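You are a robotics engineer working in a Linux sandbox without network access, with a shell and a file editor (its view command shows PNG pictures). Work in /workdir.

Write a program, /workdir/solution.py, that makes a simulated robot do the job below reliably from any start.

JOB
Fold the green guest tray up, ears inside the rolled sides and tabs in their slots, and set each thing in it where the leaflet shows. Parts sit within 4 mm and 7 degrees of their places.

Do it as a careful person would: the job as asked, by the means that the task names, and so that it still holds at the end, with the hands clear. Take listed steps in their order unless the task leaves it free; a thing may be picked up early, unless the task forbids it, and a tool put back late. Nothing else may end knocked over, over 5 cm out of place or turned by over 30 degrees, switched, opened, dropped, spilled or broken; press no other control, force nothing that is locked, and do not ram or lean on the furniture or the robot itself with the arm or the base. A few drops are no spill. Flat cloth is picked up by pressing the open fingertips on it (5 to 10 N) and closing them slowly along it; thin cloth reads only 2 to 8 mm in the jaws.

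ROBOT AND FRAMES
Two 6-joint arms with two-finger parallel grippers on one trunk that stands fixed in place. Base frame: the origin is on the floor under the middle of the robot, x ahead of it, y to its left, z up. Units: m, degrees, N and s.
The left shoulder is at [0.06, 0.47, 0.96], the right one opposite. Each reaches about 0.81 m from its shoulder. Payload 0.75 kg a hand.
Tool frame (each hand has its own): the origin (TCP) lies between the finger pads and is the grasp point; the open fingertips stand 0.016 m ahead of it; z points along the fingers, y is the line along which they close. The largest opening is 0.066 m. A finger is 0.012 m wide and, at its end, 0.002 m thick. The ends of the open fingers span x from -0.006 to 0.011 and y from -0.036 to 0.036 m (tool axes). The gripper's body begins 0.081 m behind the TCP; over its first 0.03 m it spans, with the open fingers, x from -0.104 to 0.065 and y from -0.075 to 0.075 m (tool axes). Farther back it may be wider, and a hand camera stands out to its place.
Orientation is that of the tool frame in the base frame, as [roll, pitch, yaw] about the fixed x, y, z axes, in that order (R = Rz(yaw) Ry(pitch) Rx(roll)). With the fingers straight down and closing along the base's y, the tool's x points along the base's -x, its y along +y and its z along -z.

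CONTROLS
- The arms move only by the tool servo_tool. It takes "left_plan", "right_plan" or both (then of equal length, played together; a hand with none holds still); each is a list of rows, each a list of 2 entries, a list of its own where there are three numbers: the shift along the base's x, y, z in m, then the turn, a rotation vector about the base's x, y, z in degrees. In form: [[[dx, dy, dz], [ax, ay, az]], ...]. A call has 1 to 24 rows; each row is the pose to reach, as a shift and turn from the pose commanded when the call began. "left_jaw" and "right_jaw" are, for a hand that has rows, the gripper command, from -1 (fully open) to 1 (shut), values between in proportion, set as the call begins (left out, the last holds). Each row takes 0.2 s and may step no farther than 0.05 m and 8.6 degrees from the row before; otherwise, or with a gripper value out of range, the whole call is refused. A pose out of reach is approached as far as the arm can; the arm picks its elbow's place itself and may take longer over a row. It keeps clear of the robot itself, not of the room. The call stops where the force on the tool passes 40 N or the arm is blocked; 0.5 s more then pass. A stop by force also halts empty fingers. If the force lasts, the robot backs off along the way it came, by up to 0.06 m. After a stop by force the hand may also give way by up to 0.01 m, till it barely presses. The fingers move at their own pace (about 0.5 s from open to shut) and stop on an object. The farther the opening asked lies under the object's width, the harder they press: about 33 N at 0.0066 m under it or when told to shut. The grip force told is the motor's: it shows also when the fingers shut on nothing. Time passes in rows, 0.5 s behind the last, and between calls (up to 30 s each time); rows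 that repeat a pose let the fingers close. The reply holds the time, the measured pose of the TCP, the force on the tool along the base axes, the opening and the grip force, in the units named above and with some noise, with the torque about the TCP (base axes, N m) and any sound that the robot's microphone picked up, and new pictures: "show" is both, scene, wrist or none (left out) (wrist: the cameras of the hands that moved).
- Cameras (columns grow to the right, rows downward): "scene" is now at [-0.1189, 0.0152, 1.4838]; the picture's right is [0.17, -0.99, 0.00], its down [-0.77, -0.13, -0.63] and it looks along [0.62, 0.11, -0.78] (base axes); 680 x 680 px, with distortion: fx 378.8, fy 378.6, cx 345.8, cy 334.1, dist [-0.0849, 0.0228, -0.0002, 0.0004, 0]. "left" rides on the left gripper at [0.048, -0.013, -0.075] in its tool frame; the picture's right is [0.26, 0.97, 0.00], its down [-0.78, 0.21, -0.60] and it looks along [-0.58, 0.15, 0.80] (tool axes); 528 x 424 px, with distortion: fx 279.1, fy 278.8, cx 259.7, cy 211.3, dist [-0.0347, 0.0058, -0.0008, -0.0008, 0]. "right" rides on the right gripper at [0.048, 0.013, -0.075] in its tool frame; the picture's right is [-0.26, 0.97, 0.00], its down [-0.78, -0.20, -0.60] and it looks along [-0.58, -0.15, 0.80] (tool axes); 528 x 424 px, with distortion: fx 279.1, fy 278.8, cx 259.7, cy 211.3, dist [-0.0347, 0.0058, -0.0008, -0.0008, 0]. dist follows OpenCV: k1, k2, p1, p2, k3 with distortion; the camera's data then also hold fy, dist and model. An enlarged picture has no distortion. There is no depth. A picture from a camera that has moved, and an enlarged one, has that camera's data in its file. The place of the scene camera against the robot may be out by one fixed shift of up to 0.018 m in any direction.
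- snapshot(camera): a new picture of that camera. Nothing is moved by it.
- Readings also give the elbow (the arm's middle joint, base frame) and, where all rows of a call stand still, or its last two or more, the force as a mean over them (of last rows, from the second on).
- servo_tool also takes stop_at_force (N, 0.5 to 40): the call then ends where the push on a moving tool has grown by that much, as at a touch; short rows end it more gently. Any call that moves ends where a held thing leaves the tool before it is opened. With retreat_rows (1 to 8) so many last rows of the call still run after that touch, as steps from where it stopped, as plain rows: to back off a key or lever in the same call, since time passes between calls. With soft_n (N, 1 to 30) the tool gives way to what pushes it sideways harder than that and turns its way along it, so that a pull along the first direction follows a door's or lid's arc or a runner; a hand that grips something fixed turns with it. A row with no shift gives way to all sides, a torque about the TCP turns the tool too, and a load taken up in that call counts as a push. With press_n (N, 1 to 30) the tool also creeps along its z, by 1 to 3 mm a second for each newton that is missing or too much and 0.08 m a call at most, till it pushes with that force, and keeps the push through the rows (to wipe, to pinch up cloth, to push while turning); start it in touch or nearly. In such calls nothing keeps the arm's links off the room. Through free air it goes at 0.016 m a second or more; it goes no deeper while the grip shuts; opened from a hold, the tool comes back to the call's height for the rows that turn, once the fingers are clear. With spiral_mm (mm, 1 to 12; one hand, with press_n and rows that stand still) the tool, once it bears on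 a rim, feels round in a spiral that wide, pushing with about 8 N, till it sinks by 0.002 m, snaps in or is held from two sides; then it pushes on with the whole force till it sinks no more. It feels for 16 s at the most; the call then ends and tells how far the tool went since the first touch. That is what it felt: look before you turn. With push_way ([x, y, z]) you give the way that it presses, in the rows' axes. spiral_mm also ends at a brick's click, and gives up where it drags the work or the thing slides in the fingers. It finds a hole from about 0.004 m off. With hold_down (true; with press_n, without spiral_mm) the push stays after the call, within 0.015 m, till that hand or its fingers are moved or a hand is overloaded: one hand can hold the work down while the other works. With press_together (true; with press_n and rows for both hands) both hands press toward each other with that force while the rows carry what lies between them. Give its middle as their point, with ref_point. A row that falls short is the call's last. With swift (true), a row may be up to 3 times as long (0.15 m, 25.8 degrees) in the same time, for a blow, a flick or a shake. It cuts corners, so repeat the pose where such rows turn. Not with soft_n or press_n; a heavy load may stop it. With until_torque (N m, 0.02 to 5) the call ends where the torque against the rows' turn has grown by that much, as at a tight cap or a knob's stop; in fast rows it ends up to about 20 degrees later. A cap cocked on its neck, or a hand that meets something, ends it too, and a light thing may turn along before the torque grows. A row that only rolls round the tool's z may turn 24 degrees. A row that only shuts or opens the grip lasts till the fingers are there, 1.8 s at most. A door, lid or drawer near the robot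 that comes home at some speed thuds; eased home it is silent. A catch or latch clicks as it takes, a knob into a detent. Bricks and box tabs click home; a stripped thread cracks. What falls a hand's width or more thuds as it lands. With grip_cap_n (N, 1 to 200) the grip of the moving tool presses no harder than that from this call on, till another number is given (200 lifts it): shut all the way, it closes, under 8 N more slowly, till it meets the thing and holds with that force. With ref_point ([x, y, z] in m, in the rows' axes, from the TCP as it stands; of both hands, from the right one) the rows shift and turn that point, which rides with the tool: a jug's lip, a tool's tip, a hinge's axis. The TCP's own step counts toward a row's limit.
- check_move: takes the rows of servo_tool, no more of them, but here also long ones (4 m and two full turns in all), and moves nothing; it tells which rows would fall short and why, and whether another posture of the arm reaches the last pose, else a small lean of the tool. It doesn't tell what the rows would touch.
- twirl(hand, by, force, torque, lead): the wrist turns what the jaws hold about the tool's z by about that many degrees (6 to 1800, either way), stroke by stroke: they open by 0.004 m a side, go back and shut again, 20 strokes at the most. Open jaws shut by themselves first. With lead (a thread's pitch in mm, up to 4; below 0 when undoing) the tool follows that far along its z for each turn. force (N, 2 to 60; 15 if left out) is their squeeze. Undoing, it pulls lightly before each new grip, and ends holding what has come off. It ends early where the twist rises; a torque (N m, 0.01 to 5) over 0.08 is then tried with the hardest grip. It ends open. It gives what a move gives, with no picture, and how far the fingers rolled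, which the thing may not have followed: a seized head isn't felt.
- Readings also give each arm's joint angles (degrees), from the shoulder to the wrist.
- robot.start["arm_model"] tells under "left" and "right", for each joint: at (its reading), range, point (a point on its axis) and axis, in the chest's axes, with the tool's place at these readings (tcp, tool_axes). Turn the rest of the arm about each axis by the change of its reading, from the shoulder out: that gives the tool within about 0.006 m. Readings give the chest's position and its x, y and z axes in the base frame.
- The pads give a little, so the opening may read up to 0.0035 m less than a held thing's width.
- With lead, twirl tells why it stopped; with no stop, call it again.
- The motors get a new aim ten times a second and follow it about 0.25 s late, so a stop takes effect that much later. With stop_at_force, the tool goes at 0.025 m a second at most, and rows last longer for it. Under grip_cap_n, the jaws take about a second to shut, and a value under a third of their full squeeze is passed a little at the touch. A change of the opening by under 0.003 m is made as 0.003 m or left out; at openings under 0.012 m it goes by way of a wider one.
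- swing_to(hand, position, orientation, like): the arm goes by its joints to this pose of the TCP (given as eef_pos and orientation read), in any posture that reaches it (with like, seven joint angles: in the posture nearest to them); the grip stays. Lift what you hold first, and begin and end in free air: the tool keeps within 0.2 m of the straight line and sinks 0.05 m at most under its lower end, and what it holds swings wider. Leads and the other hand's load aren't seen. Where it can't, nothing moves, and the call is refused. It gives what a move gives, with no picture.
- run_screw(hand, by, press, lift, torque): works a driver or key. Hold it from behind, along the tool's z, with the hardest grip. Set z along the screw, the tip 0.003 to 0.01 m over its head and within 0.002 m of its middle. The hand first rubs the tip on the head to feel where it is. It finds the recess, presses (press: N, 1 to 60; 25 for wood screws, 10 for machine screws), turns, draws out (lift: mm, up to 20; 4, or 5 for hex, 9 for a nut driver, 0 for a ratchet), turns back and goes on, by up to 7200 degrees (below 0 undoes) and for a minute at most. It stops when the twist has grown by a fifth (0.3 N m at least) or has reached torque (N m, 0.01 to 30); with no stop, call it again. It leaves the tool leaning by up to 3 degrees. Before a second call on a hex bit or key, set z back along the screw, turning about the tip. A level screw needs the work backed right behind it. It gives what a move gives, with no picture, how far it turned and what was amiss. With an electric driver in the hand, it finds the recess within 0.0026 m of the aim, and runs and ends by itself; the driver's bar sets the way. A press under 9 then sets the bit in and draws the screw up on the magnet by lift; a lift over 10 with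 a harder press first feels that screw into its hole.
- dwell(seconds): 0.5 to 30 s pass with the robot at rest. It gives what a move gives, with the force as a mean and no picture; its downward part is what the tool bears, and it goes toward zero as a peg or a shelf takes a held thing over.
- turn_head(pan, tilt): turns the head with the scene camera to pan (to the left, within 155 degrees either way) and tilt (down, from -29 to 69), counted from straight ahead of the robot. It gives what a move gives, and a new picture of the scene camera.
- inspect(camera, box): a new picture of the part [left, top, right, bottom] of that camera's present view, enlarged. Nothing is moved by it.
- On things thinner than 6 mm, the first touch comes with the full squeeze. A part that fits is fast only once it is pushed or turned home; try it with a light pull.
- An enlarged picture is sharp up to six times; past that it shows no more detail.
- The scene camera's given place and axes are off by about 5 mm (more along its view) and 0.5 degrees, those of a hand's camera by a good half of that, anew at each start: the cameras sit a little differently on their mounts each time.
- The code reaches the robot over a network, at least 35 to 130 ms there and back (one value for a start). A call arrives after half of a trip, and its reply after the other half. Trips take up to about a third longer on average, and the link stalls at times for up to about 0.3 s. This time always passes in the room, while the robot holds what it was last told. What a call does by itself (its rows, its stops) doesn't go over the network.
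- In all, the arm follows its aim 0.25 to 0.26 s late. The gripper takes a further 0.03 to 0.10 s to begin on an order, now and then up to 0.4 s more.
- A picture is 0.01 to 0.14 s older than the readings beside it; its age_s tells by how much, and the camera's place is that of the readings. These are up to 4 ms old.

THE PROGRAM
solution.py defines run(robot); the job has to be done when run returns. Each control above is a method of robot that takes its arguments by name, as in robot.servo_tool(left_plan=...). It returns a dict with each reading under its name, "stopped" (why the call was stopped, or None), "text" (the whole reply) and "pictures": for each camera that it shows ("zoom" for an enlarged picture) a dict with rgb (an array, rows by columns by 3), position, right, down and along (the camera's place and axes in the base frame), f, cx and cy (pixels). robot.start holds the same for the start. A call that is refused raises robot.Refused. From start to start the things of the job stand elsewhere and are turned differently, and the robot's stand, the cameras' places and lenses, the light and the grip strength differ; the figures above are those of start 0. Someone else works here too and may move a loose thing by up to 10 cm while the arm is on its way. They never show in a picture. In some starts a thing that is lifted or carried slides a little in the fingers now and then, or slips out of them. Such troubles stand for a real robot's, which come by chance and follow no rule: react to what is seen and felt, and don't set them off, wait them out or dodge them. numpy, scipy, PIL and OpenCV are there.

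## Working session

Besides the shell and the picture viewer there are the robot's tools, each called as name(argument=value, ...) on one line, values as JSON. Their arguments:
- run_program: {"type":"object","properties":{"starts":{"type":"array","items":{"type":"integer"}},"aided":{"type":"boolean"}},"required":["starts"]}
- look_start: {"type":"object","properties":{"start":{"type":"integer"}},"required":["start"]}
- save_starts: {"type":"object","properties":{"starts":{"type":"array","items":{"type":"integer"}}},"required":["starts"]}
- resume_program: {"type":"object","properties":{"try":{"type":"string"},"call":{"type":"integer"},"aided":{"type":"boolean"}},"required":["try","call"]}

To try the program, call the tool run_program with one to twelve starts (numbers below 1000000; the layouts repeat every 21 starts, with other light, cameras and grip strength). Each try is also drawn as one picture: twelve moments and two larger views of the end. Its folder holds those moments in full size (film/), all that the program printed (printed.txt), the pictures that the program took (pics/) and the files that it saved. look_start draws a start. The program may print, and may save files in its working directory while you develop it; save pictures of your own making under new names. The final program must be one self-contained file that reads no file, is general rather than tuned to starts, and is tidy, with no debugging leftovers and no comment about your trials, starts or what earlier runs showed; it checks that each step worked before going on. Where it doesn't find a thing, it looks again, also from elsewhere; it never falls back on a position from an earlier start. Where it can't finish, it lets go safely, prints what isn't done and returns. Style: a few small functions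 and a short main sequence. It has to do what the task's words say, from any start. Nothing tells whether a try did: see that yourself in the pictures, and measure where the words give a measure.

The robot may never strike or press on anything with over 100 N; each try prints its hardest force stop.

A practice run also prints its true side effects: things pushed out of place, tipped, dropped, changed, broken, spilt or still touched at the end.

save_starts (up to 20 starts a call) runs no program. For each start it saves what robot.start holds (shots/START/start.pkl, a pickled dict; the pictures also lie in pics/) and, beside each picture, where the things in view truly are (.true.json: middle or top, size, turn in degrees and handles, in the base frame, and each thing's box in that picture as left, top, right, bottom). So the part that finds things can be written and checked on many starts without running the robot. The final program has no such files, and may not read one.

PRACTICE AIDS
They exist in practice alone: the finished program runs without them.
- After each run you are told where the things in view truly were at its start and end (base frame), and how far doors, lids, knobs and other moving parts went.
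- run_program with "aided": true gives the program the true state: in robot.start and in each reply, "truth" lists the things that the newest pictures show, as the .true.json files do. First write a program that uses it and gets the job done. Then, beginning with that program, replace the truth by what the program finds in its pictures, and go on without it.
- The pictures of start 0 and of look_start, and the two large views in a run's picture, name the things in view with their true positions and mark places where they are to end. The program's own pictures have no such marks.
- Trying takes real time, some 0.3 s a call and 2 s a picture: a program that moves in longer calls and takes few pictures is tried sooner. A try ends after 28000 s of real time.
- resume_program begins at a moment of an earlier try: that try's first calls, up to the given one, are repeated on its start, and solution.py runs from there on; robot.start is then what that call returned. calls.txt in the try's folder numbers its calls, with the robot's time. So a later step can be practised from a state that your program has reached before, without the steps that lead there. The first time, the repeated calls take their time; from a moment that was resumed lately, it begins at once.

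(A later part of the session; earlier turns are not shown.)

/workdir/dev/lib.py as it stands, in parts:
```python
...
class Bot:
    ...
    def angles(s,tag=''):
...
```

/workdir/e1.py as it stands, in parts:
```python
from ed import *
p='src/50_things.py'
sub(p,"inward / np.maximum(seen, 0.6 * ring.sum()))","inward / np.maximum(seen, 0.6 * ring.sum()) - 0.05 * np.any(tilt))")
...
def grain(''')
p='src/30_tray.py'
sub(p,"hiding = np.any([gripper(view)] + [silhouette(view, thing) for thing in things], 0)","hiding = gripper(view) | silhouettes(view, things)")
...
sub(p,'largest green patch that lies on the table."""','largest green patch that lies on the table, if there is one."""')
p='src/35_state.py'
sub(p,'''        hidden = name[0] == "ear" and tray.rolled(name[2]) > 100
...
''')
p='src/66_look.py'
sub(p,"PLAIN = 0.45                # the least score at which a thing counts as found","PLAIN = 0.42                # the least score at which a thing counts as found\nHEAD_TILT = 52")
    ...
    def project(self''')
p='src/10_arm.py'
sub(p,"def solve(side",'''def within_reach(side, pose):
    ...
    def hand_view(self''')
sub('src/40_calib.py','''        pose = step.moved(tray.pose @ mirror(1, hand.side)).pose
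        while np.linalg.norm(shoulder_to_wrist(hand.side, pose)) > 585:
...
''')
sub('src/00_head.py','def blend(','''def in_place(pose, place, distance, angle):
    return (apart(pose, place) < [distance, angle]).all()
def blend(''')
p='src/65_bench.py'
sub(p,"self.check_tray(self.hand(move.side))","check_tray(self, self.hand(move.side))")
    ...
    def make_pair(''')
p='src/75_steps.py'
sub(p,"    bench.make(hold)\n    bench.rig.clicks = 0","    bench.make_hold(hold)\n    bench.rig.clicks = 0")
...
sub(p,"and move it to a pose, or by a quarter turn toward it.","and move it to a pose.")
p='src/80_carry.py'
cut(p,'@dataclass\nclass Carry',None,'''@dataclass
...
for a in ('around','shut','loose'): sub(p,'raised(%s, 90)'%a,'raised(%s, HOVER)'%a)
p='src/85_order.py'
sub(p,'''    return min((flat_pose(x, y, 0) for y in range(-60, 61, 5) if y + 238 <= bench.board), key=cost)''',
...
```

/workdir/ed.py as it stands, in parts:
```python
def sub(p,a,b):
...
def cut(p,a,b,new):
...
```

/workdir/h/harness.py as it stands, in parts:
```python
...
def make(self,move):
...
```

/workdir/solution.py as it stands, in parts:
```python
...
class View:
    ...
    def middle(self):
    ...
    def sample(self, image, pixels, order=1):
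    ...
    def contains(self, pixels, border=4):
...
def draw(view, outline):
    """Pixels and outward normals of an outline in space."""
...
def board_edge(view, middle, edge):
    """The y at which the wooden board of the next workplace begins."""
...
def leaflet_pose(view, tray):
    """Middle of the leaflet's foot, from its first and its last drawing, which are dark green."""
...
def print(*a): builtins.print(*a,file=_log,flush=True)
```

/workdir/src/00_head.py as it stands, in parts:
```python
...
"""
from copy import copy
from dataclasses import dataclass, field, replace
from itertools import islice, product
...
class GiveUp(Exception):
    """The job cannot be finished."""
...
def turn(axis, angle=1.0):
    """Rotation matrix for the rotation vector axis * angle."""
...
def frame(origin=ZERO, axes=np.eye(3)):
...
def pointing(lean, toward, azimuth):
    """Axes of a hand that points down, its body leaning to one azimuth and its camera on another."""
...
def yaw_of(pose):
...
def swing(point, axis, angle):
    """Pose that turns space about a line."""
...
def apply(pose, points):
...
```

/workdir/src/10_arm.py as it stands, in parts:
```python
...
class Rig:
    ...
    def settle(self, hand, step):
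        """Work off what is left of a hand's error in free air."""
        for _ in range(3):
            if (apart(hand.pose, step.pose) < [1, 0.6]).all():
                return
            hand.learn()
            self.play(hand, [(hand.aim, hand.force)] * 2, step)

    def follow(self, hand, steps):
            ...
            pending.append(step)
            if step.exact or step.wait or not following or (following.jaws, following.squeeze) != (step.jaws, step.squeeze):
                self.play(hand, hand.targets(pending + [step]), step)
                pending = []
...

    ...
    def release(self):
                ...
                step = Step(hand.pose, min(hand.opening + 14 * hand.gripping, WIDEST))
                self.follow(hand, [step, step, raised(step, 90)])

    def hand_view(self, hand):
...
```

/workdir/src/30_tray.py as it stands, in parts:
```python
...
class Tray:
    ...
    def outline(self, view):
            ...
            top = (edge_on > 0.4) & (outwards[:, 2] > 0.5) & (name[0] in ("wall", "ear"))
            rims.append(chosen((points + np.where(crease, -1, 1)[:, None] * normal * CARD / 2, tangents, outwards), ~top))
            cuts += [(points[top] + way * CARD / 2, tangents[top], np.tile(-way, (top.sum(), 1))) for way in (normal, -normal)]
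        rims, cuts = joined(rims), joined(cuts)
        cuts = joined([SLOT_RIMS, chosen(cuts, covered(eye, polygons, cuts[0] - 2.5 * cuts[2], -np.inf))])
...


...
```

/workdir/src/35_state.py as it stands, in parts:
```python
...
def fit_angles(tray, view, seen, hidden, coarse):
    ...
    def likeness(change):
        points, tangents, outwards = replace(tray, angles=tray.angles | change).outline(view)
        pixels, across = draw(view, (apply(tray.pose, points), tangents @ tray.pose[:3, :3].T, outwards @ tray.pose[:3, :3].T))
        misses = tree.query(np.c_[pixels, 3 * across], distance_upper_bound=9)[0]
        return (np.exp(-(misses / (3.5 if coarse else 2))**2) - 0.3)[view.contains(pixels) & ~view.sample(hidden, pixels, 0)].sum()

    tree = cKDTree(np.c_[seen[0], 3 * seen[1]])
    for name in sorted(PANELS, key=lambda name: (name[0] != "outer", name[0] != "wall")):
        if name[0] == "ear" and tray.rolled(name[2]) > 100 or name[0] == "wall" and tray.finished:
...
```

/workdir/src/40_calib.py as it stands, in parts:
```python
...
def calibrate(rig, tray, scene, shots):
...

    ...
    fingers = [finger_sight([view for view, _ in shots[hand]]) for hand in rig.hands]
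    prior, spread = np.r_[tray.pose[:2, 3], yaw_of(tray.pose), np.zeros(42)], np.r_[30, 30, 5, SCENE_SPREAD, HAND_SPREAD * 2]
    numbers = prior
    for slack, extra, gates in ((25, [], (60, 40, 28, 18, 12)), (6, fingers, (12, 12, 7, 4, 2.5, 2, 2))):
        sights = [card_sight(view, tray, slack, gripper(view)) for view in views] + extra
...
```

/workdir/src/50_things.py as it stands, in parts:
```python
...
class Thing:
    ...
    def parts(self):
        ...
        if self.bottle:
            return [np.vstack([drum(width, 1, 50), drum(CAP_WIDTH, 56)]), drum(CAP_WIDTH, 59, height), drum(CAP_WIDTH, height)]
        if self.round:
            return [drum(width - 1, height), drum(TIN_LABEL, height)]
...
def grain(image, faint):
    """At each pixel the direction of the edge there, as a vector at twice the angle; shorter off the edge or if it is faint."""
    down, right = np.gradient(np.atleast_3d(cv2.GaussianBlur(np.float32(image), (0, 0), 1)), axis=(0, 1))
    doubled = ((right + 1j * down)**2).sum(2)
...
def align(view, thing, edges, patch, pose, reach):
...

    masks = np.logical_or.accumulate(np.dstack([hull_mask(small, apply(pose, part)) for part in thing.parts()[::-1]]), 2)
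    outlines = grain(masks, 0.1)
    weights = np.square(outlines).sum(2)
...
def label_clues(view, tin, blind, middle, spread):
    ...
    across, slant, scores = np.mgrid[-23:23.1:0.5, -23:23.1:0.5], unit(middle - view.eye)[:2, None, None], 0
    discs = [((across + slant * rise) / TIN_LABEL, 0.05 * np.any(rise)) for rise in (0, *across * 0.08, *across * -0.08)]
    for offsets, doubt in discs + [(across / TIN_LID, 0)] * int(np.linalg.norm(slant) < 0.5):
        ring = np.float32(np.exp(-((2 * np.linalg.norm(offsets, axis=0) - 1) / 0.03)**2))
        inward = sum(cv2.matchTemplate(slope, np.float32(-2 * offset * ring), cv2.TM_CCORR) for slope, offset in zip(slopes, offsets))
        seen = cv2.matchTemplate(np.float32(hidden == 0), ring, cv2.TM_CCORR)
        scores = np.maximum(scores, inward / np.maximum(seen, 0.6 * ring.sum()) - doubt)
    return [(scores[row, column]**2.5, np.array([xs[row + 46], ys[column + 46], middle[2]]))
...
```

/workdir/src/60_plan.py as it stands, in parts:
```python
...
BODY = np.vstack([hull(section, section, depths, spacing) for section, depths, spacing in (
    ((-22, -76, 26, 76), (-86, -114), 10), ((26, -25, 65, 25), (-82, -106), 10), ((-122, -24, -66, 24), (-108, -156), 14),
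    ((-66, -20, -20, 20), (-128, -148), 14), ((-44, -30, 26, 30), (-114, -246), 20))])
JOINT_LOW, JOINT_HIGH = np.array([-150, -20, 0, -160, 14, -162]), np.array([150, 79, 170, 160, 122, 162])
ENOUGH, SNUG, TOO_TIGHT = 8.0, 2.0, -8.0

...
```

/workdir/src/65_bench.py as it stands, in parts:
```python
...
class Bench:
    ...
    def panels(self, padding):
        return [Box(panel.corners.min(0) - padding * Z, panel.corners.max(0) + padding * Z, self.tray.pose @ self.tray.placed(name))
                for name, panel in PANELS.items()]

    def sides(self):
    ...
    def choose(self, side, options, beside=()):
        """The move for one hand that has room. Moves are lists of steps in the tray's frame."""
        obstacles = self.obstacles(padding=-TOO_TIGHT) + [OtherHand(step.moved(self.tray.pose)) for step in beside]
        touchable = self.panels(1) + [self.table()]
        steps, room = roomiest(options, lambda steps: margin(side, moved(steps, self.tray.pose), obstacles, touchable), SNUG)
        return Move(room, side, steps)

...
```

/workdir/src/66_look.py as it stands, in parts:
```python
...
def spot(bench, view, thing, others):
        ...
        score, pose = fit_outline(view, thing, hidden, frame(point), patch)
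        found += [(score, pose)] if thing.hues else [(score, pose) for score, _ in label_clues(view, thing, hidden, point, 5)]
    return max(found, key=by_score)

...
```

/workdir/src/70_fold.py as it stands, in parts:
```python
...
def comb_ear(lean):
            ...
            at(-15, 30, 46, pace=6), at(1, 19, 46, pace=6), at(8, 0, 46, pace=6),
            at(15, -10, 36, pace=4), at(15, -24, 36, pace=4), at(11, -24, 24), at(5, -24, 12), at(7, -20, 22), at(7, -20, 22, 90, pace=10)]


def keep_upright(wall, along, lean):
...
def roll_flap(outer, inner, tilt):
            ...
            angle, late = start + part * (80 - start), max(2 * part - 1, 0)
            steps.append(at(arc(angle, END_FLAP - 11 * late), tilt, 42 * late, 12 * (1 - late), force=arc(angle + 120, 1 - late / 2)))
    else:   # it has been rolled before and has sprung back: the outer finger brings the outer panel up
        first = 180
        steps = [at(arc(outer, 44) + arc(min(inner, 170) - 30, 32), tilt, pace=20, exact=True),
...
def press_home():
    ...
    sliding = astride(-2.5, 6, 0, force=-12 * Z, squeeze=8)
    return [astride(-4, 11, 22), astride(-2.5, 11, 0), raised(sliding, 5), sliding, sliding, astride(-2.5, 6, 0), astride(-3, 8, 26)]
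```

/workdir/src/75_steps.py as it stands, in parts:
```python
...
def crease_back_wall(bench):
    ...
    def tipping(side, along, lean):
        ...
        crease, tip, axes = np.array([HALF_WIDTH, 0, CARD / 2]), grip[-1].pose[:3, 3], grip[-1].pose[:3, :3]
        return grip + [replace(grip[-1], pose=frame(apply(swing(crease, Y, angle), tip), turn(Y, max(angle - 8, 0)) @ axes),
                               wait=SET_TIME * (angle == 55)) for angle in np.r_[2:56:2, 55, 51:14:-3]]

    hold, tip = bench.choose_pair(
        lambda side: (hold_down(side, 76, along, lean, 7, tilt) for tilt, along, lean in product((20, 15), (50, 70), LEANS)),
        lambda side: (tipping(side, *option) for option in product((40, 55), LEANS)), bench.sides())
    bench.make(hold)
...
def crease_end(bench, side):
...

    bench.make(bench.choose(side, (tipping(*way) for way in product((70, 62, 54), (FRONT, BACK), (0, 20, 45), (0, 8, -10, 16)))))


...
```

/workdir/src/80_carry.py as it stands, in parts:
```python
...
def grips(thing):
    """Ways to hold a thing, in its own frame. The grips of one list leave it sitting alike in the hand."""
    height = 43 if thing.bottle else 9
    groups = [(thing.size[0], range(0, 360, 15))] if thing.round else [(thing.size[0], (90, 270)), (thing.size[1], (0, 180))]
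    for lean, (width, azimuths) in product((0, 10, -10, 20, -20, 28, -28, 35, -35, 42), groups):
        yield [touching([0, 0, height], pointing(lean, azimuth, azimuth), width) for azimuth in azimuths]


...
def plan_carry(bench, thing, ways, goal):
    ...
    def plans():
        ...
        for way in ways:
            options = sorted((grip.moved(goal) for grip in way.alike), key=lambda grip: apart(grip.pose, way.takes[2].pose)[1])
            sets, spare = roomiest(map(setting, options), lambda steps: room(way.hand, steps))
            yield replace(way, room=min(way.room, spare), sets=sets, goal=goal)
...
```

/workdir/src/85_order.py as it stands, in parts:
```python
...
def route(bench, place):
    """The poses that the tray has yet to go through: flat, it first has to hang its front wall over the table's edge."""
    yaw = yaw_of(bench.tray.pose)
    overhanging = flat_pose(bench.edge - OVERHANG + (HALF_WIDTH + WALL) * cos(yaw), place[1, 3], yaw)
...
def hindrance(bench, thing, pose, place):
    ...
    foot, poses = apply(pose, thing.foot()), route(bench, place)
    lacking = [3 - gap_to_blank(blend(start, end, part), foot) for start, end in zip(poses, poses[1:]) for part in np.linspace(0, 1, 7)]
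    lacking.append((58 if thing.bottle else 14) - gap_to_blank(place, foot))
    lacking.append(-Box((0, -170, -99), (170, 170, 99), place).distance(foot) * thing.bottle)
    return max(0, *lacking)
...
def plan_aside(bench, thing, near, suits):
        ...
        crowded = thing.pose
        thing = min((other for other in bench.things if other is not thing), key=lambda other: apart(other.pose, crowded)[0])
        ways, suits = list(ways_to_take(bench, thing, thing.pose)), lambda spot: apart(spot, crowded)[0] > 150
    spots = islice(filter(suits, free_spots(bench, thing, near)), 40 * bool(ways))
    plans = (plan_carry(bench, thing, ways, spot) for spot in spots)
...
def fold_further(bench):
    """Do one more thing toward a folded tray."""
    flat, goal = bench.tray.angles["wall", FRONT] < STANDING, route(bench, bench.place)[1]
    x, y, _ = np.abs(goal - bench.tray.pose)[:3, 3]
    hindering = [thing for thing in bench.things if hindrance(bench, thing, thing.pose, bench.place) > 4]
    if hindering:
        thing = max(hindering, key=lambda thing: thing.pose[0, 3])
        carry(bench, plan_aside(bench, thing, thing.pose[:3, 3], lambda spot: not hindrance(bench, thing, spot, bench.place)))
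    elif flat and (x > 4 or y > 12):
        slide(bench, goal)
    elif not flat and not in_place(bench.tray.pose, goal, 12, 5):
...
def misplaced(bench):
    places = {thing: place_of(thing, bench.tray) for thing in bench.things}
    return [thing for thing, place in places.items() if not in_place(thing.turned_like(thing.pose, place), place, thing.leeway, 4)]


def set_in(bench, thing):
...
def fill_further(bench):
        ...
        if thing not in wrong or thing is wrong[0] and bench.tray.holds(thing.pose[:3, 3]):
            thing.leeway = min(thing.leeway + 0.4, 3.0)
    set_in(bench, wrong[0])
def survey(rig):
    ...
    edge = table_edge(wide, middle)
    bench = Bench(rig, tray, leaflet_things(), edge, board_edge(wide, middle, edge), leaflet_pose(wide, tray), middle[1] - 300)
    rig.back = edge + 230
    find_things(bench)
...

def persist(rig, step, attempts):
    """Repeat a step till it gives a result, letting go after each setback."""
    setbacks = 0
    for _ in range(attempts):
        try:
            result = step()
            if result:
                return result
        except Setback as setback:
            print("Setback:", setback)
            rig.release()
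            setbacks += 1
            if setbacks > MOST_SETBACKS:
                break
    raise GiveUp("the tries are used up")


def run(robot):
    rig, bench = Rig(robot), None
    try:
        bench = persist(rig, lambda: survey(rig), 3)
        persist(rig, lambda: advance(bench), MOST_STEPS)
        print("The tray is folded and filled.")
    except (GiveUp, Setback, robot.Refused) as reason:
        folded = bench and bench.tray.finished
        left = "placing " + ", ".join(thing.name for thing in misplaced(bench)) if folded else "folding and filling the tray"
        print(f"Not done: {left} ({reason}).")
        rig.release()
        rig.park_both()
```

```bash
cd /workdir && cat > e90.py <<'E'
from ed import *
A='src/10_arm.py'
sub('src/00_head.py','from copy import copy\n','from contextlib import suppress\nfrom copy import copy\n')
sub(A,'''        """Work off what is left of a hand's error in free air."""
        for _ in range(3):
            if (apart(hand.pose, step.pose) < [1, 0.6]).all():
                return
''','''        """Work off what is left of a hand's error in free air. The joints stick, so this can take some tries."""
        for distance in (1, 1, 1.2, 1.5, 1.8, 2.2):
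            if in_place(hand.pose, step.pose, distance, 0.6 * distance):
                return
''')
sub(A,'''            if step.exact or step.wait or not following or (following.jaws, following.squeeze) != (step.jaws, step.squeeze):
''','''            same_grip = following and (following.jaws, following.squeeze) == (step.jaws, step.squeeze)
            if step.exact or step.wait or not same_grip:
''')
sub(A,'''                self.follow(hand, [step, step, raised(step, 90)])
''','''                with suppress(Setback):
                    self.follow(hand, [step, step, raised(step, 90)])
''')
T='src/30_tray.py'
sub(T,'''            rims.append(chosen((points + np.where(crease, -1, 1)[:, None] * normal * CARD / 2, tangents, outwards), ~top))
            cuts += [(points[top] + way * CARD / 2, tangents[top], np.tile(-way, (top.sum(), 1))) for way in (normal, -normal)]
''','''            surface = points + np.where(crease, -1, 1)[:, None] * normal * CARD / 2
            rims.append(chosen((surface, tangents, outwards), ~top))
            for way in (normal, -normal):
                cuts.append((points[top] + way * CARD / 2, tangents[top], np.tile(-way, (top.sum(), 1))))
''')
S='src/35_state.py'
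sub(S,'''        pixels, across = draw(view, (apply(tray.pose, points), tangents @ tray.pose[:3, :3].T, outwards @ tray.pose[:3, :3].T))
        misses = tree.query(np.c_[pixels, 3 * across], distance_upper_bound=9)[0]
        return (np.exp(-(misses / (3.5 if coarse else 2))**2) - 0.3)[view.contains(pixels) & ~view.sample(hidden, pixels, 0)].sum()

    tree = cKDTree(np.c_[seen[0], 3 * seen[1]])
''','''        pixels, across = draw(view, (apply(tray.pose, points), tangents @ axes.T, outwards @ axes.T))
        misses = tree.query(np.c_[pixels, 3 * across], distance_upper_bound=9)[0]
        visible = view.contains(pixels) & ~view.sample(hidden, pixels, 0)
        return (np.exp(-(misses[visible] / (3.5 if coarse else 2))**2) - 0.3).sum()

    tree, axes = cKDTree(np.c_[seen[0], 3 * seen[1]]), tray.pose[:3, :3]
''')
sub('src/40_calib.py','''    prior, spread = np.r_[tray.pose[:2, 3], yaw_of(tray.pose), np.zeros(42)], np.r_[30, 30, 5, SCENE_SPREAD, HAND_SPREAD * 2]
    numbers = prior
''','''    numbers = prior = np.r_[tray.pose[:2, 3], yaw_of(tray.pose), np.zeros(42)]
    spread = np.r_[30, 30, 5, SCENE_SPREAD, HAND_SPREAD * 2]
''')
H='src/50_things.py'
sub(H,'''            return [np.vstack([drum(width, 1, 50), drum(CAP_WIDTH, 56)]), drum(CAP_WIDTH, 59, height), drum(CAP_WIDTH, height)]
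''','''            body = np.vstack([drum(width, 1, 50), drum(CAP_WIDTH, 56)])
            return [body, drum(CAP_WIDTH, 59, height), drum(CAP_WIDTH, height)]
''')
sub(H,'''    """At each pixel the direction of the edge there, as a vector at twice the angle; shorter off the edge or if it is faint."""
''','''    """The direction of the edge at each pixel, as a vector at twice the angle; shorter off the edge or if faint."""
''')
sub(H,'''    masks = np.logical_or.accumulate(np.dstack([hull_mask(small, apply(pose, part)) for part in thing.parts()[::-1]]), 2)
''','''    masks = np.dstack([hull_mask(small, apply(pose, part)) for part in thing.parts()[::-1]])
    masks = np.logical_or.accumulate(masks, 2)
''')
sub(H,'''    discs = [((across + slant * rise) / TIN_LABEL, 0.05 * np.any(rise)) for rise in (0, *across * 0.08, *across * -0.08)]
''','''    rises = (0, *across * 0.08, *across * -0.08)
    discs = [((across + slant * rise) / TIN_LABEL, 0.05 * np.any(rise)) for rise in rises]
''')
sub(H,'''        inward = sum(cv2.matchTemplate(slope, np.float32(-2 * offset * ring), cv2.TM_CCORR) for slope, offset in zip(slopes, offsets))
''','''        inward = sum(cv2.matchTemplate(slope, np.float32(-2 * offset * ring), cv2.TM_CCORR)
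                     for slope, offset in zip(slopes, offsets))
''')
sub('src/60_plan.py','''    ((-22, -76, 26, 76), (-86, -114), 10), ((26, -25, 65, 25), (-82, -106), 10), ((-122, -24, -66, 24), (-108, -156), 14),
    ((-66, -20, -20, 20), (-128, -148), 14), ((-44, -30, 26, 30), (-114, -246), 20))])
''','''    ((-22, -76, 26, 76), (-86, -114), 10), ((26, -25, 65, 25), (-82, -106), 10),
    ((-122, -24, -66, 24), (-108, -156), 14), ((-66, -20, -20, 20), (-128, -148), 14),
    ((-44, -30, 26, 30), (-114, -246), 20))])
''')
B='src/65_bench.py'
sub(B,'''        return [Box(panel.corners.min(0) - padding * Z, panel.corners.max(0) + padding * Z, self.tray.pose @ self.tray.placed(name))
                for name, panel in PANELS.items()]
''','''        return [Box(panel.corners.min(0) - padding * Z, panel.corners.max(0) + padding * Z,
                    self.tray.pose @ self.tray.placed(name)) for name, panel in PANELS.items()]
''')
sub(B,'''        obstacles = self.obstacles(padding=-TOO_TIGHT) + [OtherHand(step.moved(self.tray.pose)) for step in beside]
        touchable = self.panels(1) + [self.table()]
        steps, room = roomiest(options, lambda steps: margin(side, moved(steps, self.tray.pose), obstacles, touchable), SNUG)
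''','''        pose, touchable = self.tray.pose, self.panels(1) + [self.table()]
        obstacles = self.obstacles(padding=-TOO_TIGHT) + [OtherHand(step.moved(pose)) for step in beside]
        steps, room = roomiest(options, lambda steps: margin(side, moved(steps, pose), obstacles, touchable), SNUG)
''')
sub('src/66_look.py','''        found += [(score, pose)] if thing.hues else [(score, pose) for score, _ in label_clues(view, thing, hidden, point, 5)]
''','''        scores = [score] if thing.hues else [score for score, _ in label_clues(view, thing, hidden, point, 5)]
        found += [(score, pose) for score in scores]
''')
F='src/70_fold.py'
sub(F,'''            at(15, -10, 36, pace=4), at(15, -24, 36, pace=4), at(11, -24, 24), at(5, -24, 12), at(7, -20, 22), at(7, -20, 22, 90, pace=10)]
''','''            at(15, -10, 36, pace=4), at(15, -24, 36, pace=4), at(11, -24, 24), at(5, -24, 12),
            at(7, -20, 22), at(7, -20, 22, 90, pace=10)]
''')
sub(F,'''            steps.append(at(arc(angle, END_FLAP - 11 * late), tilt, 42 * late, 12 * (1 - late), force=arc(angle + 120, 1 - late / 2)))
''','''            steps.append(at(arc(angle, END_FLAP - 11 * late), tilt, 42 * late, 12 * (1 - late),
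                            force=arc(angle + 120, 1 - late / 2)))
''')
sub(F,'''    return [astride(-4, 11, 22), astride(-2.5, 11, 0), raised(sliding, 5), sliding, sliding, astride(-2.5, 6, 0), astride(-3, 8, 26)]
''','''    return [astride(-4, 11, 22), astride(-2.5, 11, 0), raised(sliding, 5), sliding, sliding,
            astride(-2.5, 6, 0), astride(-3, 8, 26)]
''')
P='src/75_steps.py'
sub(P,'''        return grip + [replace(grip[-1], pose=frame(apply(swing(crease, Y, angle), tip), turn(Y, max(angle - 8, 0)) @ axes),
                               wait=SET_TIME * (angle == 55)) for angle in np.r_[2:56:2, 55, 51:14:-3]]

    hold, tip = bench.choose_pair(
        lambda side: (hold_down(side, 76, along, lean, 7, tilt) for tilt, along, lean in product((20, 15), (50, 70), LEANS)),
''','''        angles = np.r_[2:56:2, 55, 51:14:-3]
        path = [frame(apply(swing(crease, Y, angle), tip), turn(Y, max(angle - 8, 0)) @ axes) for angle in angles]
        return grip + [replace(grip[-1], pose=pose, wait=SET_TIME * (angle == 55)) for pose, angle in zip(path, angles)]

    hold, tip = bench.choose_pair(
        lambda side: (hold_down(side, 76, along, lean, 7, tilt)
                      for tilt, along, lean in product((20, 15), (50, 70), LEANS)),
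''')
sub(P,'''    bench.make(bench.choose(side, (tipping(*way) for way in product((70, 62, 54), (FRONT, BACK), (0, 20, 45), (0, 8, -10, 16)))))
''','''    ways = product((70, 62, 54), (FRONT, BACK), (0, 20, 45), (0, 8, -10, 16))
    bench.make(bench.choose(side, (tipping(*way) for way in ways)))
''')
C='src/80_carry.py'
sub(C,'''    height = 43 if thing.bottle else 9
    groups = [(thing.size[0], range(0, 360, 15))] if thing.round else [(thing.size[0], (90, 270)), (thing.size[1], (0, 180))]
    for lean, (width, azimuths) in product((0, 10, -10, 20, -20, 28, -28, 35, -35, 42), groups):
        yield [touching([0, 0, height], pointing(lean, azimuth, azimuth), width) for azimuth in azimuths]
''','''    (length, width, _), height = thing.size, 43 if thing.bottle else 9
    groups = [(length, range(0, 360, 15))] if thing.round else [(length, (90, 270)), (width, (0, 180))]
    for lean, (jaws, azimuths) in product((0, 10, -10, 20, -20, 28, -28, 35, -35, 42), groups):
        yield [touching([0, 0, height], pointing(lean, azimuth, azimuth), jaws) for azimuth in azimuths]
''')
sub(C,'''            options = sorted((grip.moved(goal) for grip in way.alike), key=lambda grip: apart(grip.pose, way.takes[2].pose)[1])
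''','''            options = sorted(moved(way.alike, goal), key=lambda grip: apart(grip.pose, way.takes[2].pose)[1])
''')
O='src/85_order.py'
sub(O,'''    """The poses that the tray has yet to go through: flat, it first has to hang its front wall over the table's edge."""
''','''    """The poses that the tray has yet to go through: flat, it first hangs its front wall over the table's edge."""
''')
sub(O,'''    lacking = [3 - gap_to_blank(blend(start, end, part), foot) for start, end in zip(poses, poses[1:]) for part in np.linspace(0, 1, 7)]
''','''    lacking = [3 - gap_to_blank(blend(start, end, part), foot)
               for start, end in zip(poses, poses[1:]) for part in np.linspace(0, 1, 7)]
''')
sub(O,'''        ways, suits = list(ways_to_take(bench, thing, thing.pose)), lambda spot: apart(spot, crowded)[0] > 150
''','''        ways, suits = list(ways_to_take(bench, thing, thing.pose)), lambda spot: apart(spot, crowded)[0] > 150
''')
sub(O,'''        thing = min((other for other in bench.things if other is not thing), key=lambda other: apart(other.pose, crowded)[0])
''','''        thing = sorted(bench.things, key=lambda other: apart(other.pose, crowded)[0])[1]
''')
sub(O,'''    """Do one more thing toward a folded tray."""
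    flat, goal = bench.tray.angles["wall", FRONT] < STANDING, route(bench, bench.place)[1]
    x, y, _ = np.abs(goal - bench.tray.pose)[:3, 3]
    hindering = [thing for thing in bench.things if hindrance(bench, thing, thing.pose, bench.place) > 4]
    if hindering:
        thing = max(hindering, key=lambda thing: thing.pose[0, 3])
        carry(bench, plan_aside(bench, thing, thing.pose[:3, 3], lambda spot: not hindrance(bench, thing, spot, bench.place)))
''','''    """Do one more thing toward a folded tray."""
    place = bench.place
    flat, goal = bench.tray.angles["wall", FRONT] < STANDING, route(bench, place)[1]
    x, y, _ = np.abs(goal - bench.tray.pose)[:3, 3]
    hindering = [thing for thing in bench.things if hindrance(bench, thing, thing.pose, place) > 4]
    if hindering:
        thing = max(hindering, key=lambda thing: thing.pose[0, 3])
        carry(bench, plan_aside(bench, thing, thing.pose[:3, 3], lambda spot: not hindrance(bench, thing, spot, place)))
''')
sub(O,'''    return [thing for thing, place in places.items() if not in_place(thing.turned_like(thing.pose, place), place, thing.leeway, 4)]
''','''    return [thing for thing, place in places.items()
            if not in_place(thing.turned_like(thing.pose, place), place, thing.leeway, 4)]
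''')
sub(O,'min(thing.leeway + 0.4, 3.0)','min(thing.leeway + 0.3, 2.7)')
sub(O,'''    bench = Bench(rig, tray, leaflet_things(), edge, board_edge(wide, middle, edge), leaflet_pose(wide, tray), middle[1] - 300)
''','''    board, leaflet = board_edge(wide, middle, edge), leaflet_pose(wide, tray)
    bench = Bench(rig, tray, leaflet_things(), edge, board, leaflet, right_end=middle[1] - 300)
''')
cut(O,'def persist(',None,'''def persist(rig, step, attempts):
    """Repeat a step till it gives a result, letting go after each setback."""
    setbacks = 0
    for _ in range(attempts):
        try:
            result = step()
            if result:
                return result
        except (Setback, ValueError, rig.robot.Refused) as setback:
            print("Setback:", setback)
            rig.release()
            setbacks += 1
            if setbacks > MOST_SETBACKS:
                break
    raise GiveUp("the tries are used up")


def undone(bench):
    if not bench or not bench.tray.finished:
        return "folding and filling the tray"
    return "setting in " + ", ".join(thing.name for thing in misplaced(bench) or bench.things)


def run(robot):
    rig, bench = Rig(robot), None
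    try:
        bench = persist(rig, lambda: survey(rig), 3)
        persist(rig, lambda: advance(bench), MOST_STEPS)
        print("The tray is folded and filled.")
    except Exception as reason:
        print(f"Not done: {undone(bench)} ({reason}).")
        with suppress(Setback, robot.Refused):
            rig.release()
            rig.park_both()
''')
E
python3 e90.py && awk 'length>120 {print FILENAME": "FNR": "length}' src/*.py; ./build.sh && wc -l solution.py && cat h/harness.py | head -60; python3 -m pyflakes solution.py 2>&1 | head
```

```text
1896 solution.py


import pickle, time, os, traceback
np.set_printoptions(precision=1, suppress=True, linewidth=170)
def mm(p): return np.array(p)*1000-TABLE_HEIGHT*Z
class Spy:
    """counts calls, keeps the newest truth and sounds"""
    def __init__(s,robot): s.r=robot; s.start=robot.start; s.n=0; s.T={}; s.fresh={}; s.note(robot.start); s.Refused=robot.Refused; s.clock=0
    def note(s,r):
        s.clock=r.get('clock',0) or getattr(s,'clock',0)
        if 'left_ft_force' in r: s.last=r
        if r.get('truth'):
            s.fresh={t['name'].replace('green guest ',''):t for t in r['truth']}; s.T.update(s.fresh)
    def __getattr__(s,name):
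        def f(**k):
            r=getattr(s.r,name)(**k); s.n+=1; s.note(r)
            if r.get('stopped'): say('STOP',r['stopped'][:60])
            for l in r.get('text','').split('\n'):
                if name in('servo_tool','dwell') and not l.startswith(('left','right','clock','chest','head pan','stop','truth','picture')) and l.strip(): say('SOUND',l[:80],[k for k in r if k in l])
            return r
        return f
D=type('D',(),{})(); D.E=None; D.flip=None; D.data=[]; D.tag='start'; D.spy=None
def say(*a): print('%d|%.0f'%(D.spy.n,D.spy.clock),*a)
def true_name(key):
    f=-1 if D.flip else 1
    fa=lambda v:'front' if v*f<0 else 'back'; si=lambda v:'left' if v*f>0 else 'right'
    if key[0]=='wall': return 'tray %s wall'%fa(key[1])
    if key[0]=='ear': return 'tray %s %s ear'%(si(key[2]),fa(key[1]))
    return 'tray %s %s'%(si(key[1]),{'outer':'outer wall','top':'wall top','inner':'inner wall'}[key[0]])
def true_tray(like):
    t=D.spy.T['tray']; c=mm(t['centre']); yaw=yaw_of(like)+wrap(t['yaw']+90-yaw_of(like),180); P=flat_pose(c[0],c[1],yaw)
    if D.E is None: D.E=like@inverse(P)
    D.flip=abs(wrap(t['yaw']+90-yaw))>90
    return Tray(D.E@P,{k:0. if k=='base' else D.spy.T[true_name(k)]['now'] for k in PANELS})
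def true_thing(th):
    t=D.spy.T[th.name]; c=mm(t['centre']); return D.E@flat_pose(c[0],c[1],t['yaw'],c[2]-th.size[2]/2)
def pxy(P): return '(%.1f %.1f %.1f)'%(P[0,3],P[1,3],yaw_of(P))
def angs(t): return ' '.join('%.0f'%v for k,v in t.angles.items() if k!='base')
def record(kind,view,bench,extra=None):
    if 'tray' not in D.spy.T: return
    t=true_tray(bench.tray.pose)
    D.data.append(dict(kind=kind,tag=D.tag,rgb=view.rgb.astype(np.uint8),clicked=bench.tray.clicked,believed={th.name:th.pose for th in bench.things},focal=view.focal,centre=view.centre,pose=view.pose.copy(),stated=view.stated,
        tray=(t.pose,t.angles),belief=(bench.tray.pose.copy(),dict(bench.tray.angles)),flip=D.flip,things={th.name:true_thing(th) for th in bench.things if th.name in D.spy.T},
        tilts={th.name:D.spy.T[th.name].get('tilt') for th in bench.things if th.name in D.spy.T},
        room=(bench.edge,bench.board,bench.leaflet,bench.right_end),extra=extra,n=D.spy.n))
def dump(): pickle.dump(D.data,open('data.pkl','wb'))
def checkpoint(bench):
    rig=bench.rig
    st=dict(hands=[h.__dict__ for h in rig.hands],scene_error=rig.scene_error,scene_picture=rig.scene_picture,tray=(bench.tray.pose,bench.tray.angles,bench.tray.clicked,bench.tray.printed),things=[t.pose for t in bench.things],
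        rest={k:v for k,v in bench.__dict__.items() if k not in('rig','tray','things','missed')},E=D.E,n=D.spy.n,T=D.spy.T)
    pickle.dump(st,open('ck%d.pkl'%D.spy.n,'wb'))
def restore(spy,path):
    if not isinstance(path,str):
        key=lambda T:np.array([v for n in sorted(spy.T) if n in T for v in list(T[n].get('centre',[0,0,0]))]) if all(n in T for n in spy.T) else 9e9
        path=min(('/workdir/runs/%s.pkl'%p for p in path),key=lambda p:np.abs(key(pickle.load(open(p,'rb'))['T'])-key(spy.T)).sum()); print(path)
    st=pickle.load(open(path,'rb')); rig=Rig.__new__(Rig); rig.robot=spy; rig.clicks=0; rig.hands=[Hand.__new__(Hand) for _ in 'lr']
    for h,d in zip(rig.hands,st['hands']): h.__dict__.update(d)
    rig.scene_error,rig.scene_picture=st['scene_error'],st['scene_picture']; things=leaflet_things()
    for t,p in zip(things,st['things']): t.pose=p
    b=Bench.__new__(Bench); b.__dict__.update(st['rest']); b.rig,b.tray,b.things=rig,Tray(*st['tray']),things; rig.back=b.edge+230; D.E=st['E']; spy.n=st['n']; spy.T={**st['T'],**spy.T}
python3.13: No module named pyflakes
```

run_program(starts=[20,63,64,65,66,67,69,72,76,81])

```text
start 20: the program ran to its end; ended at 1396 s after 573 calls; force stops 0; side effects: none; picture: runs/074_start20/film.png
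truly, at the start (base frame, m): green guest tray middle [0.438, 0.021, 0.741], turned -98.0 degrees; mouthwash middle [0.347, -0.198, 0.776], turned 103.0 degrees; hand lotion middle [0.594, 0.28, 0.776], turned 170.0 degrees; guest soap middle [0.433, 0.272, 0.751], turned 5.0 degrees; cotton pad box middle [0.463, -0.252, 0.752], turned 146.0 degrees; lip balm tin middle [0.533, 0.266, 0.75], turned -163.0 degrees; green guest tray left front ear middle [0.38, 0.157, 0.741], turned to -0.0 degrees (shut 90.0, open 0.0); green guest tray front wall middle [0.361, 0.031, 0.741], turned to -0.0 degrees (shut 90.0, open 0.0); green guest tray left outer wall middle [0.455, 0.147, 0.741], turned to 0.0 degrees (shut 90.0, open 0.0); green guest tray right front ear middle [0.346, -0.095, 0.741], turned to 0.0 degrees (shut 90.0, open 0.0); green guest tray left wall top middle [0.458, 0.17, 0.741], turned to -0.0 degrees (shut 90.0, open 0.0); green guest tray left inner wall middle [0.461, 0.193, 0.741], turned to -0.0 degrees (shut 90.0, open 0.0); green guest tray right outer wall middle [0.421, -0.105, 0.741], turned to 0.0 degrees (shut 90.0, open 0.0); green guest tray right wall top middle [0.418, -0.128, 0.741], turned to -0.0 degrees (shut 90.0, open 0.0); green guest tray right inner wall middle [0.415, -0.151, 0.741], turned to -0.0 degrees (shut 90.0, open 0.0); green guest tray left back ear middle [0.53, 0.137, 0.741], turned to 0.0 degrees (shut 90.0, open 0.0)
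truly, at the end (base frame, m): green guest tray middle [0.383, -0.003, 0.741], turned -89.0 degrees; mouthwash middle [0.411, 0.051, 0.778], turned -165.0 degrees; hand lotion middle [0.412, -0.002, 0.778], turned -113.0 degrees; guest soap middle [0.357, 0.038, 0.753], turned 91.0 degrees; cotton pad box middle [0.359, -0.047, 0.754], turned 90.0 degrees; lip balm tin middle [0.409, -0.059, 0.752], turned 169.0 degrees; small flush button middle [0.372, 0.442, 0.761], turned -90.0 degrees; large flush button middle [0.372, 0.515, 0.761], turned -90.0 degrees; small trim ring middle [0.372, 0.369, 0.754], turned -90.0 degrees; cover plate middle [0.496, 0.431, 0.767], turned -90.0 degrees; back plate middle [0.472, 0.665, 0.769], turned -90.0 degrees; flush plate board middle [0.502, 0.655, 0.749], turned -90.0 degrees; flush plate leaflet middle [0.634, 0.595, 0.897], turned -90.0 degrees; green guest tray right wall top middle [0.385, -0.107, 0.783], turned to 90.2 degrees (shut 90.0, open 0.0); green guest tray left wall top middle [0.382, 0.1, 0.783], turned to 89.0 degrees (shut 90.0, open 0.0); green guest tray right outer wall middle [0.385, -0.11, 0.762], turned to 89.4 degrees (shut 90.0, open 0.0)
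truly, parts that move: green guest tray left front ear turns from 90 (shut) to 0 (open) degrees: -0 at the start, -27 to 163.5 on the way, 89.5 at the end; green guest tray front wall turns from 90 (shut) to 0 (open) degrees: -0 at the start, -0 to 148.3 on the way, 89.9 at the end; green guest tray left outer wall turns from 90 (shut) to 0 (open) degrees: 0 at the start, 0 to 89.8 on the way, 89.4 at the end; green guest tray right front ear turns from 90 (shut) to 0 (open) degrees: 0 at the start, -27 to 163.1 on the way, 89.5 at the end; green guest tray left wall top turns from 90 (shut) to 0 (open) degrees: -0 at the start, -0 to 101.3 on the way, 89 at the end; green guest tray left inner wall turns from 90 (shut) to 0 (open) degrees: -0 at the start, -0 to 107.5 on the way, 90.8 at the end; green guest tray right outer wall turns from 90 (shut) to 0 (open) degrees: 0 at the start, 0 to 89.6 on the way, 89.4 at the end; green guest tray right wall top turns from 90 (shut) to 0 (open) degrees: -0 at the start, -0 to 101.1 on the way, 90.2 at the end
The tray is folded and filled.

start 63: the program ran to its end; ended at 1349 s after 565 calls; force stops 0; side effects: none; picture: runs/074_start63/film.png
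truly, at the start (base frame, m): green guest tray middle [0.501, 0.098, 0.741], turned -87.0 degrees; mouthwash middle [0.408, -0.202, 0.776], turned 123.0 degrees; hand lotion middle [0.691, 0.339, 0.776], turned 162.0 degrees; guest soap middle [0.435, 0.325, 0.751], turned -99.0 degrees; cotton pad box middle [0.506, -0.201, 0.752], turned -158.0 degrees; lip balm tin middle [0.567, 0.317, 0.75], turned -67.0 degrees; green guest tray left inner wall middle [0.492, 0.271, 0.741], turned to -0.0 degrees (shut 90.0, open 0.0); green guest tray left front ear middle [0.419, 0.221, 0.741], turned to -0.0 degrees (shut 90.0, open 0.0); green guest tray left wall top middle [0.493, 0.248, 0.741], turned to -0.0 degrees (shut 90.0, open 0.0); small trim ring middle [0.422, 0.419, 0.754], turned -90.0 degrees; green guest tray left outer wall middle [0.495, 0.225, 0.741], turned to 0.0 degrees (shut 90.0, open 0.0); green guest tray left back ear middle [0.57, 0.229, 0.741], turned to 0.0 degrees (shut 90.0, open 0.0); small flush button middle [0.422, 0.492, 0.761], turned -90.0 degrees; cover plate middle [0.546, 0.481, 0.767], turned -90.0 degrees; green guest tray front wall middle [0.424, 0.094, 0.741], turned to -0.0 degrees (shut 90.0, open 0.0); large flush button middle [0.422, 0.565, 0.761], turned -90.0 degrees
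truly, at the end (base frame, m): green guest tray middle [0.415, 0.022, 0.741], turned -89.0 degrees; mouthwash middle [0.441, 0.077, 0.778], turned -117.0 degrees; hand lotion middle [0.442, 0.023, 0.778], turned 163.0 degrees; guest soap middle [0.388, 0.065, 0.753], turned -89.0 degrees; cotton pad box middle [0.39, -0.019, 0.754], turned -89.0 degrees; lip balm tin middle [0.442, -0.034, 0.752], turned 23.0 degrees; small flush button middle [0.422, 0.492, 0.761], turned -90.0 degrees; small trim ring middle [0.422, 0.419, 0.754], turned -90.0 degrees; large flush button middle [0.422, 0.565, 0.761], turned -90.0 degrees; cover plate middle [0.546, 0.481, 0.767], turned -90.0 degrees; green guest tray left wall top middle [0.413, 0.126, 0.783], turned to 89.8 degrees (shut 90.0, open 0.0); back plate middle [0.522, 0.715, 0.769], turned -90.0 degrees; green guest tray left front ear middle [0.381, 0.125, 0.761], turned to 89.5 degrees (shut 90.0, open 0.0); green guest tray left outer wall middle [0.413, 0.128, 0.762], turned to 89.4 degrees (shut 90.0, open 0.0); green guest tray left inner wall middle [0.413, 0.123, 0.762], turned to 90.0 degrees (shut 90.0, open 0.0); flush plate board middle [0.552, 0.705, 0.749], turned -90.0 degrees
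truly, parts that move: green guest tray left inner wall turns from 90 (shut) to 0 (open) degrees: -0 at the start, -0 to 107.4 on the way, 90 at the end; green guest tray left front ear turns from 90 (shut) to 0 (open) degrees: -0 at the start, -14.9 to 161.1 on the way, 89.5 at the end; green guest tray left wall top turns from 90 (shut) to 0 (open) degrees: -0 at the start, -0 to 100.8 on the way, 89.8 at the end; green guest tray left outer wall turns from 90 (shut) to 0 (open) degrees: 0 at the start, -0.1 to 89.7 on the way, 89.4 at the end; green guest tray left back ear turns from 90 (shut) to 0 (open) degrees: 0 at the start, -10.3 to 169.3 on the way, 89.5 at the end; green guest tray front wall turns from 90 (shut) to 0 (open) degrees: -0 at the start, -0 to 144.4 on the way, 89.8 at the end; green guest tray right front ear turns from 90 (shut) to 0 (open) degrees: 0 at the start, -14.9 to 164.7 on the way, 89.5 at the end; green guest tray back wall turns from 90 (shut) to 0 (open) degrees: -0 at the start, -0 to 142.2 on the way, 90.1 at the end
Setback: the hand lotion is not where it was
Setback: the guest soap is not where it was
The tray is folded and filled.

start 64: the program ran to its end; ended at 1403 s after 608 calls; force stops 0; side effects: none; picture: runs/074_start64/film.png
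truly, at the start (base frame, m): green guest tray middle [0.485, 0.152, 0.741], turned -77.0 degrees; mouthwash middle [0.588, -0.129, 0.776], turned -104.0 degrees; hand lotion middle [0.578, 0.352, 0.776], turned -33.0 degrees; guest soap middle [0.398, 0.375, 0.751], turned 139.0 degrees; cotton pad box middle [0.467, -0.155, 0.752], turned -108.0 degrees; lip balm tin middle [0.487, 0.361, 0.751], turned -159.0 degrees; green guest tray right front ear middle [0.441, 0.01, 0.741], turned to -0.0 degrees (shut 90.0, open 0.0); green guest tray right inner wall middle [0.525, -0.017, 0.741], turned to -0.0 degrees (shut 90.0, open 0.0); green guest tray right wall top middle [0.519, 0.006, 0.741], turned to -0.0 degrees (shut 90.0, open 0.0); green guest tray right outer wall middle [0.514, 0.028, 0.741], turned to 0.0 degrees (shut 90.0, open 0.0); green guest tray front wall middle [0.41, 0.134, 0.741], turned to -0.0 degrees (shut 90.0, open 0.0); green guest tray left front ear middle [0.382, 0.258, 0.741], turned to -0.0 degrees (shut 90.0, open 0.0); green guest tray left wall top middle [0.45, 0.298, 0.741], turned to -0.0 degrees (shut 90.0, open 0.0); green guest tray left outer wall middle [0.455, 0.275, 0.741], turned to -0.0 degrees (shut 90.0, open 0.0); green guest tray right back ear middle [0.588, 0.045, 0.741], turned to 0.0 degrees (shut 90.0, open 0.0); green guest tray left inner wall middle [0.445, 0.32, 0.741], turned to -0.0 degrees (shut 90.0, open 0.0)
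truly, at the end (base frame, m): green guest tray middle [0.412, 0.065, 0.741], turned -89.0 degrees; mouthwash middle [0.439, 0.123, 0.778], turned -12.0 degrees; hand lotion middle [0.439, 0.064, 0.778], turned -31.0 degrees; guest soap middle [0.386, 0.107, 0.753], turned 91.0 degrees; cotton pad box middle [0.386, 0.023, 0.754], turned -89.0 degrees; lip balm tin middle [0.44, 0.011, 0.752], turned -94.0 degrees; small trim ring middle [0.422, 0.469, 0.754], turned -90.0 degrees; small flush button middle [0.422, 0.542, 0.761], turned -90.0 degrees; large flush button middle [0.422, 0.615, 0.761], turned -90.0 degrees; cover plate middle [0.546, 0.531, 0.767], turned -90.0 degrees; green guest tray left wall top middle [0.411, 0.169, 0.783], turned to 89.1 degrees (shut 90.0, open 0.0); green guest tray left front ear middle [0.379, 0.168, 0.761], turned to 89.5 degrees (shut 90.0, open 0.0); green guest tray left outer wall middle [0.411, 0.171, 0.762], turned to 89.4 degrees (shut 90.0, open 0.0); green guest tray left inner wall middle [0.411, 0.166, 0.763], turned to 90.7 degrees (shut 90.0, open 0.0); back plate middle [0.522, 0.765, 0.769], turned -90.0 degrees; flush plate leaflet middle [0.684, 0.695, 0.897], turned -90.0 degrees
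truly, parts that move: green guest tray right front ear turns from 90 (shut) to 0 (open) degrees: -0 at the start, -28.1 to 163.5 on the way, 89.5 at the end; green guest tray right inner wall turns from 90 (shut) to 0 (open) degrees: -0 at the start, -0 to 104.5 on the way, 88.9 at the end; green guest tray right wall top turns from 90 (shut) to 0 (open) degrees: -0 at the start, -0 to 101.1 on the way, 91.5 at the end; green guest tray right outer wall turns from 90 (shut) to 0 (open) degrees: 0 at the start, 0 to 89.6 on the way, 89.4 at the end; green guest tray front wall turns from 90 (shut) to 0 (open) degrees: -0 at the start, -0 to 149.7 on the way, 89.8 at the end; green guest tray left front ear turns from 90 (shut) to 0 (open) degrees: -0 at the start, -28.1 to 160.9 on the way, 89.5 at the end; green guest tray left wall top turns from 90 (shut) to 0 (open) degrees: -0 at the start, -0.1 to 101.3 on the way, 89.1 at the end; green guest tray left outer wall turns from 90 (shut) to 0 (open) degrees: -0 at the start, -0 to 89.7 on the way, 89.4 at the end
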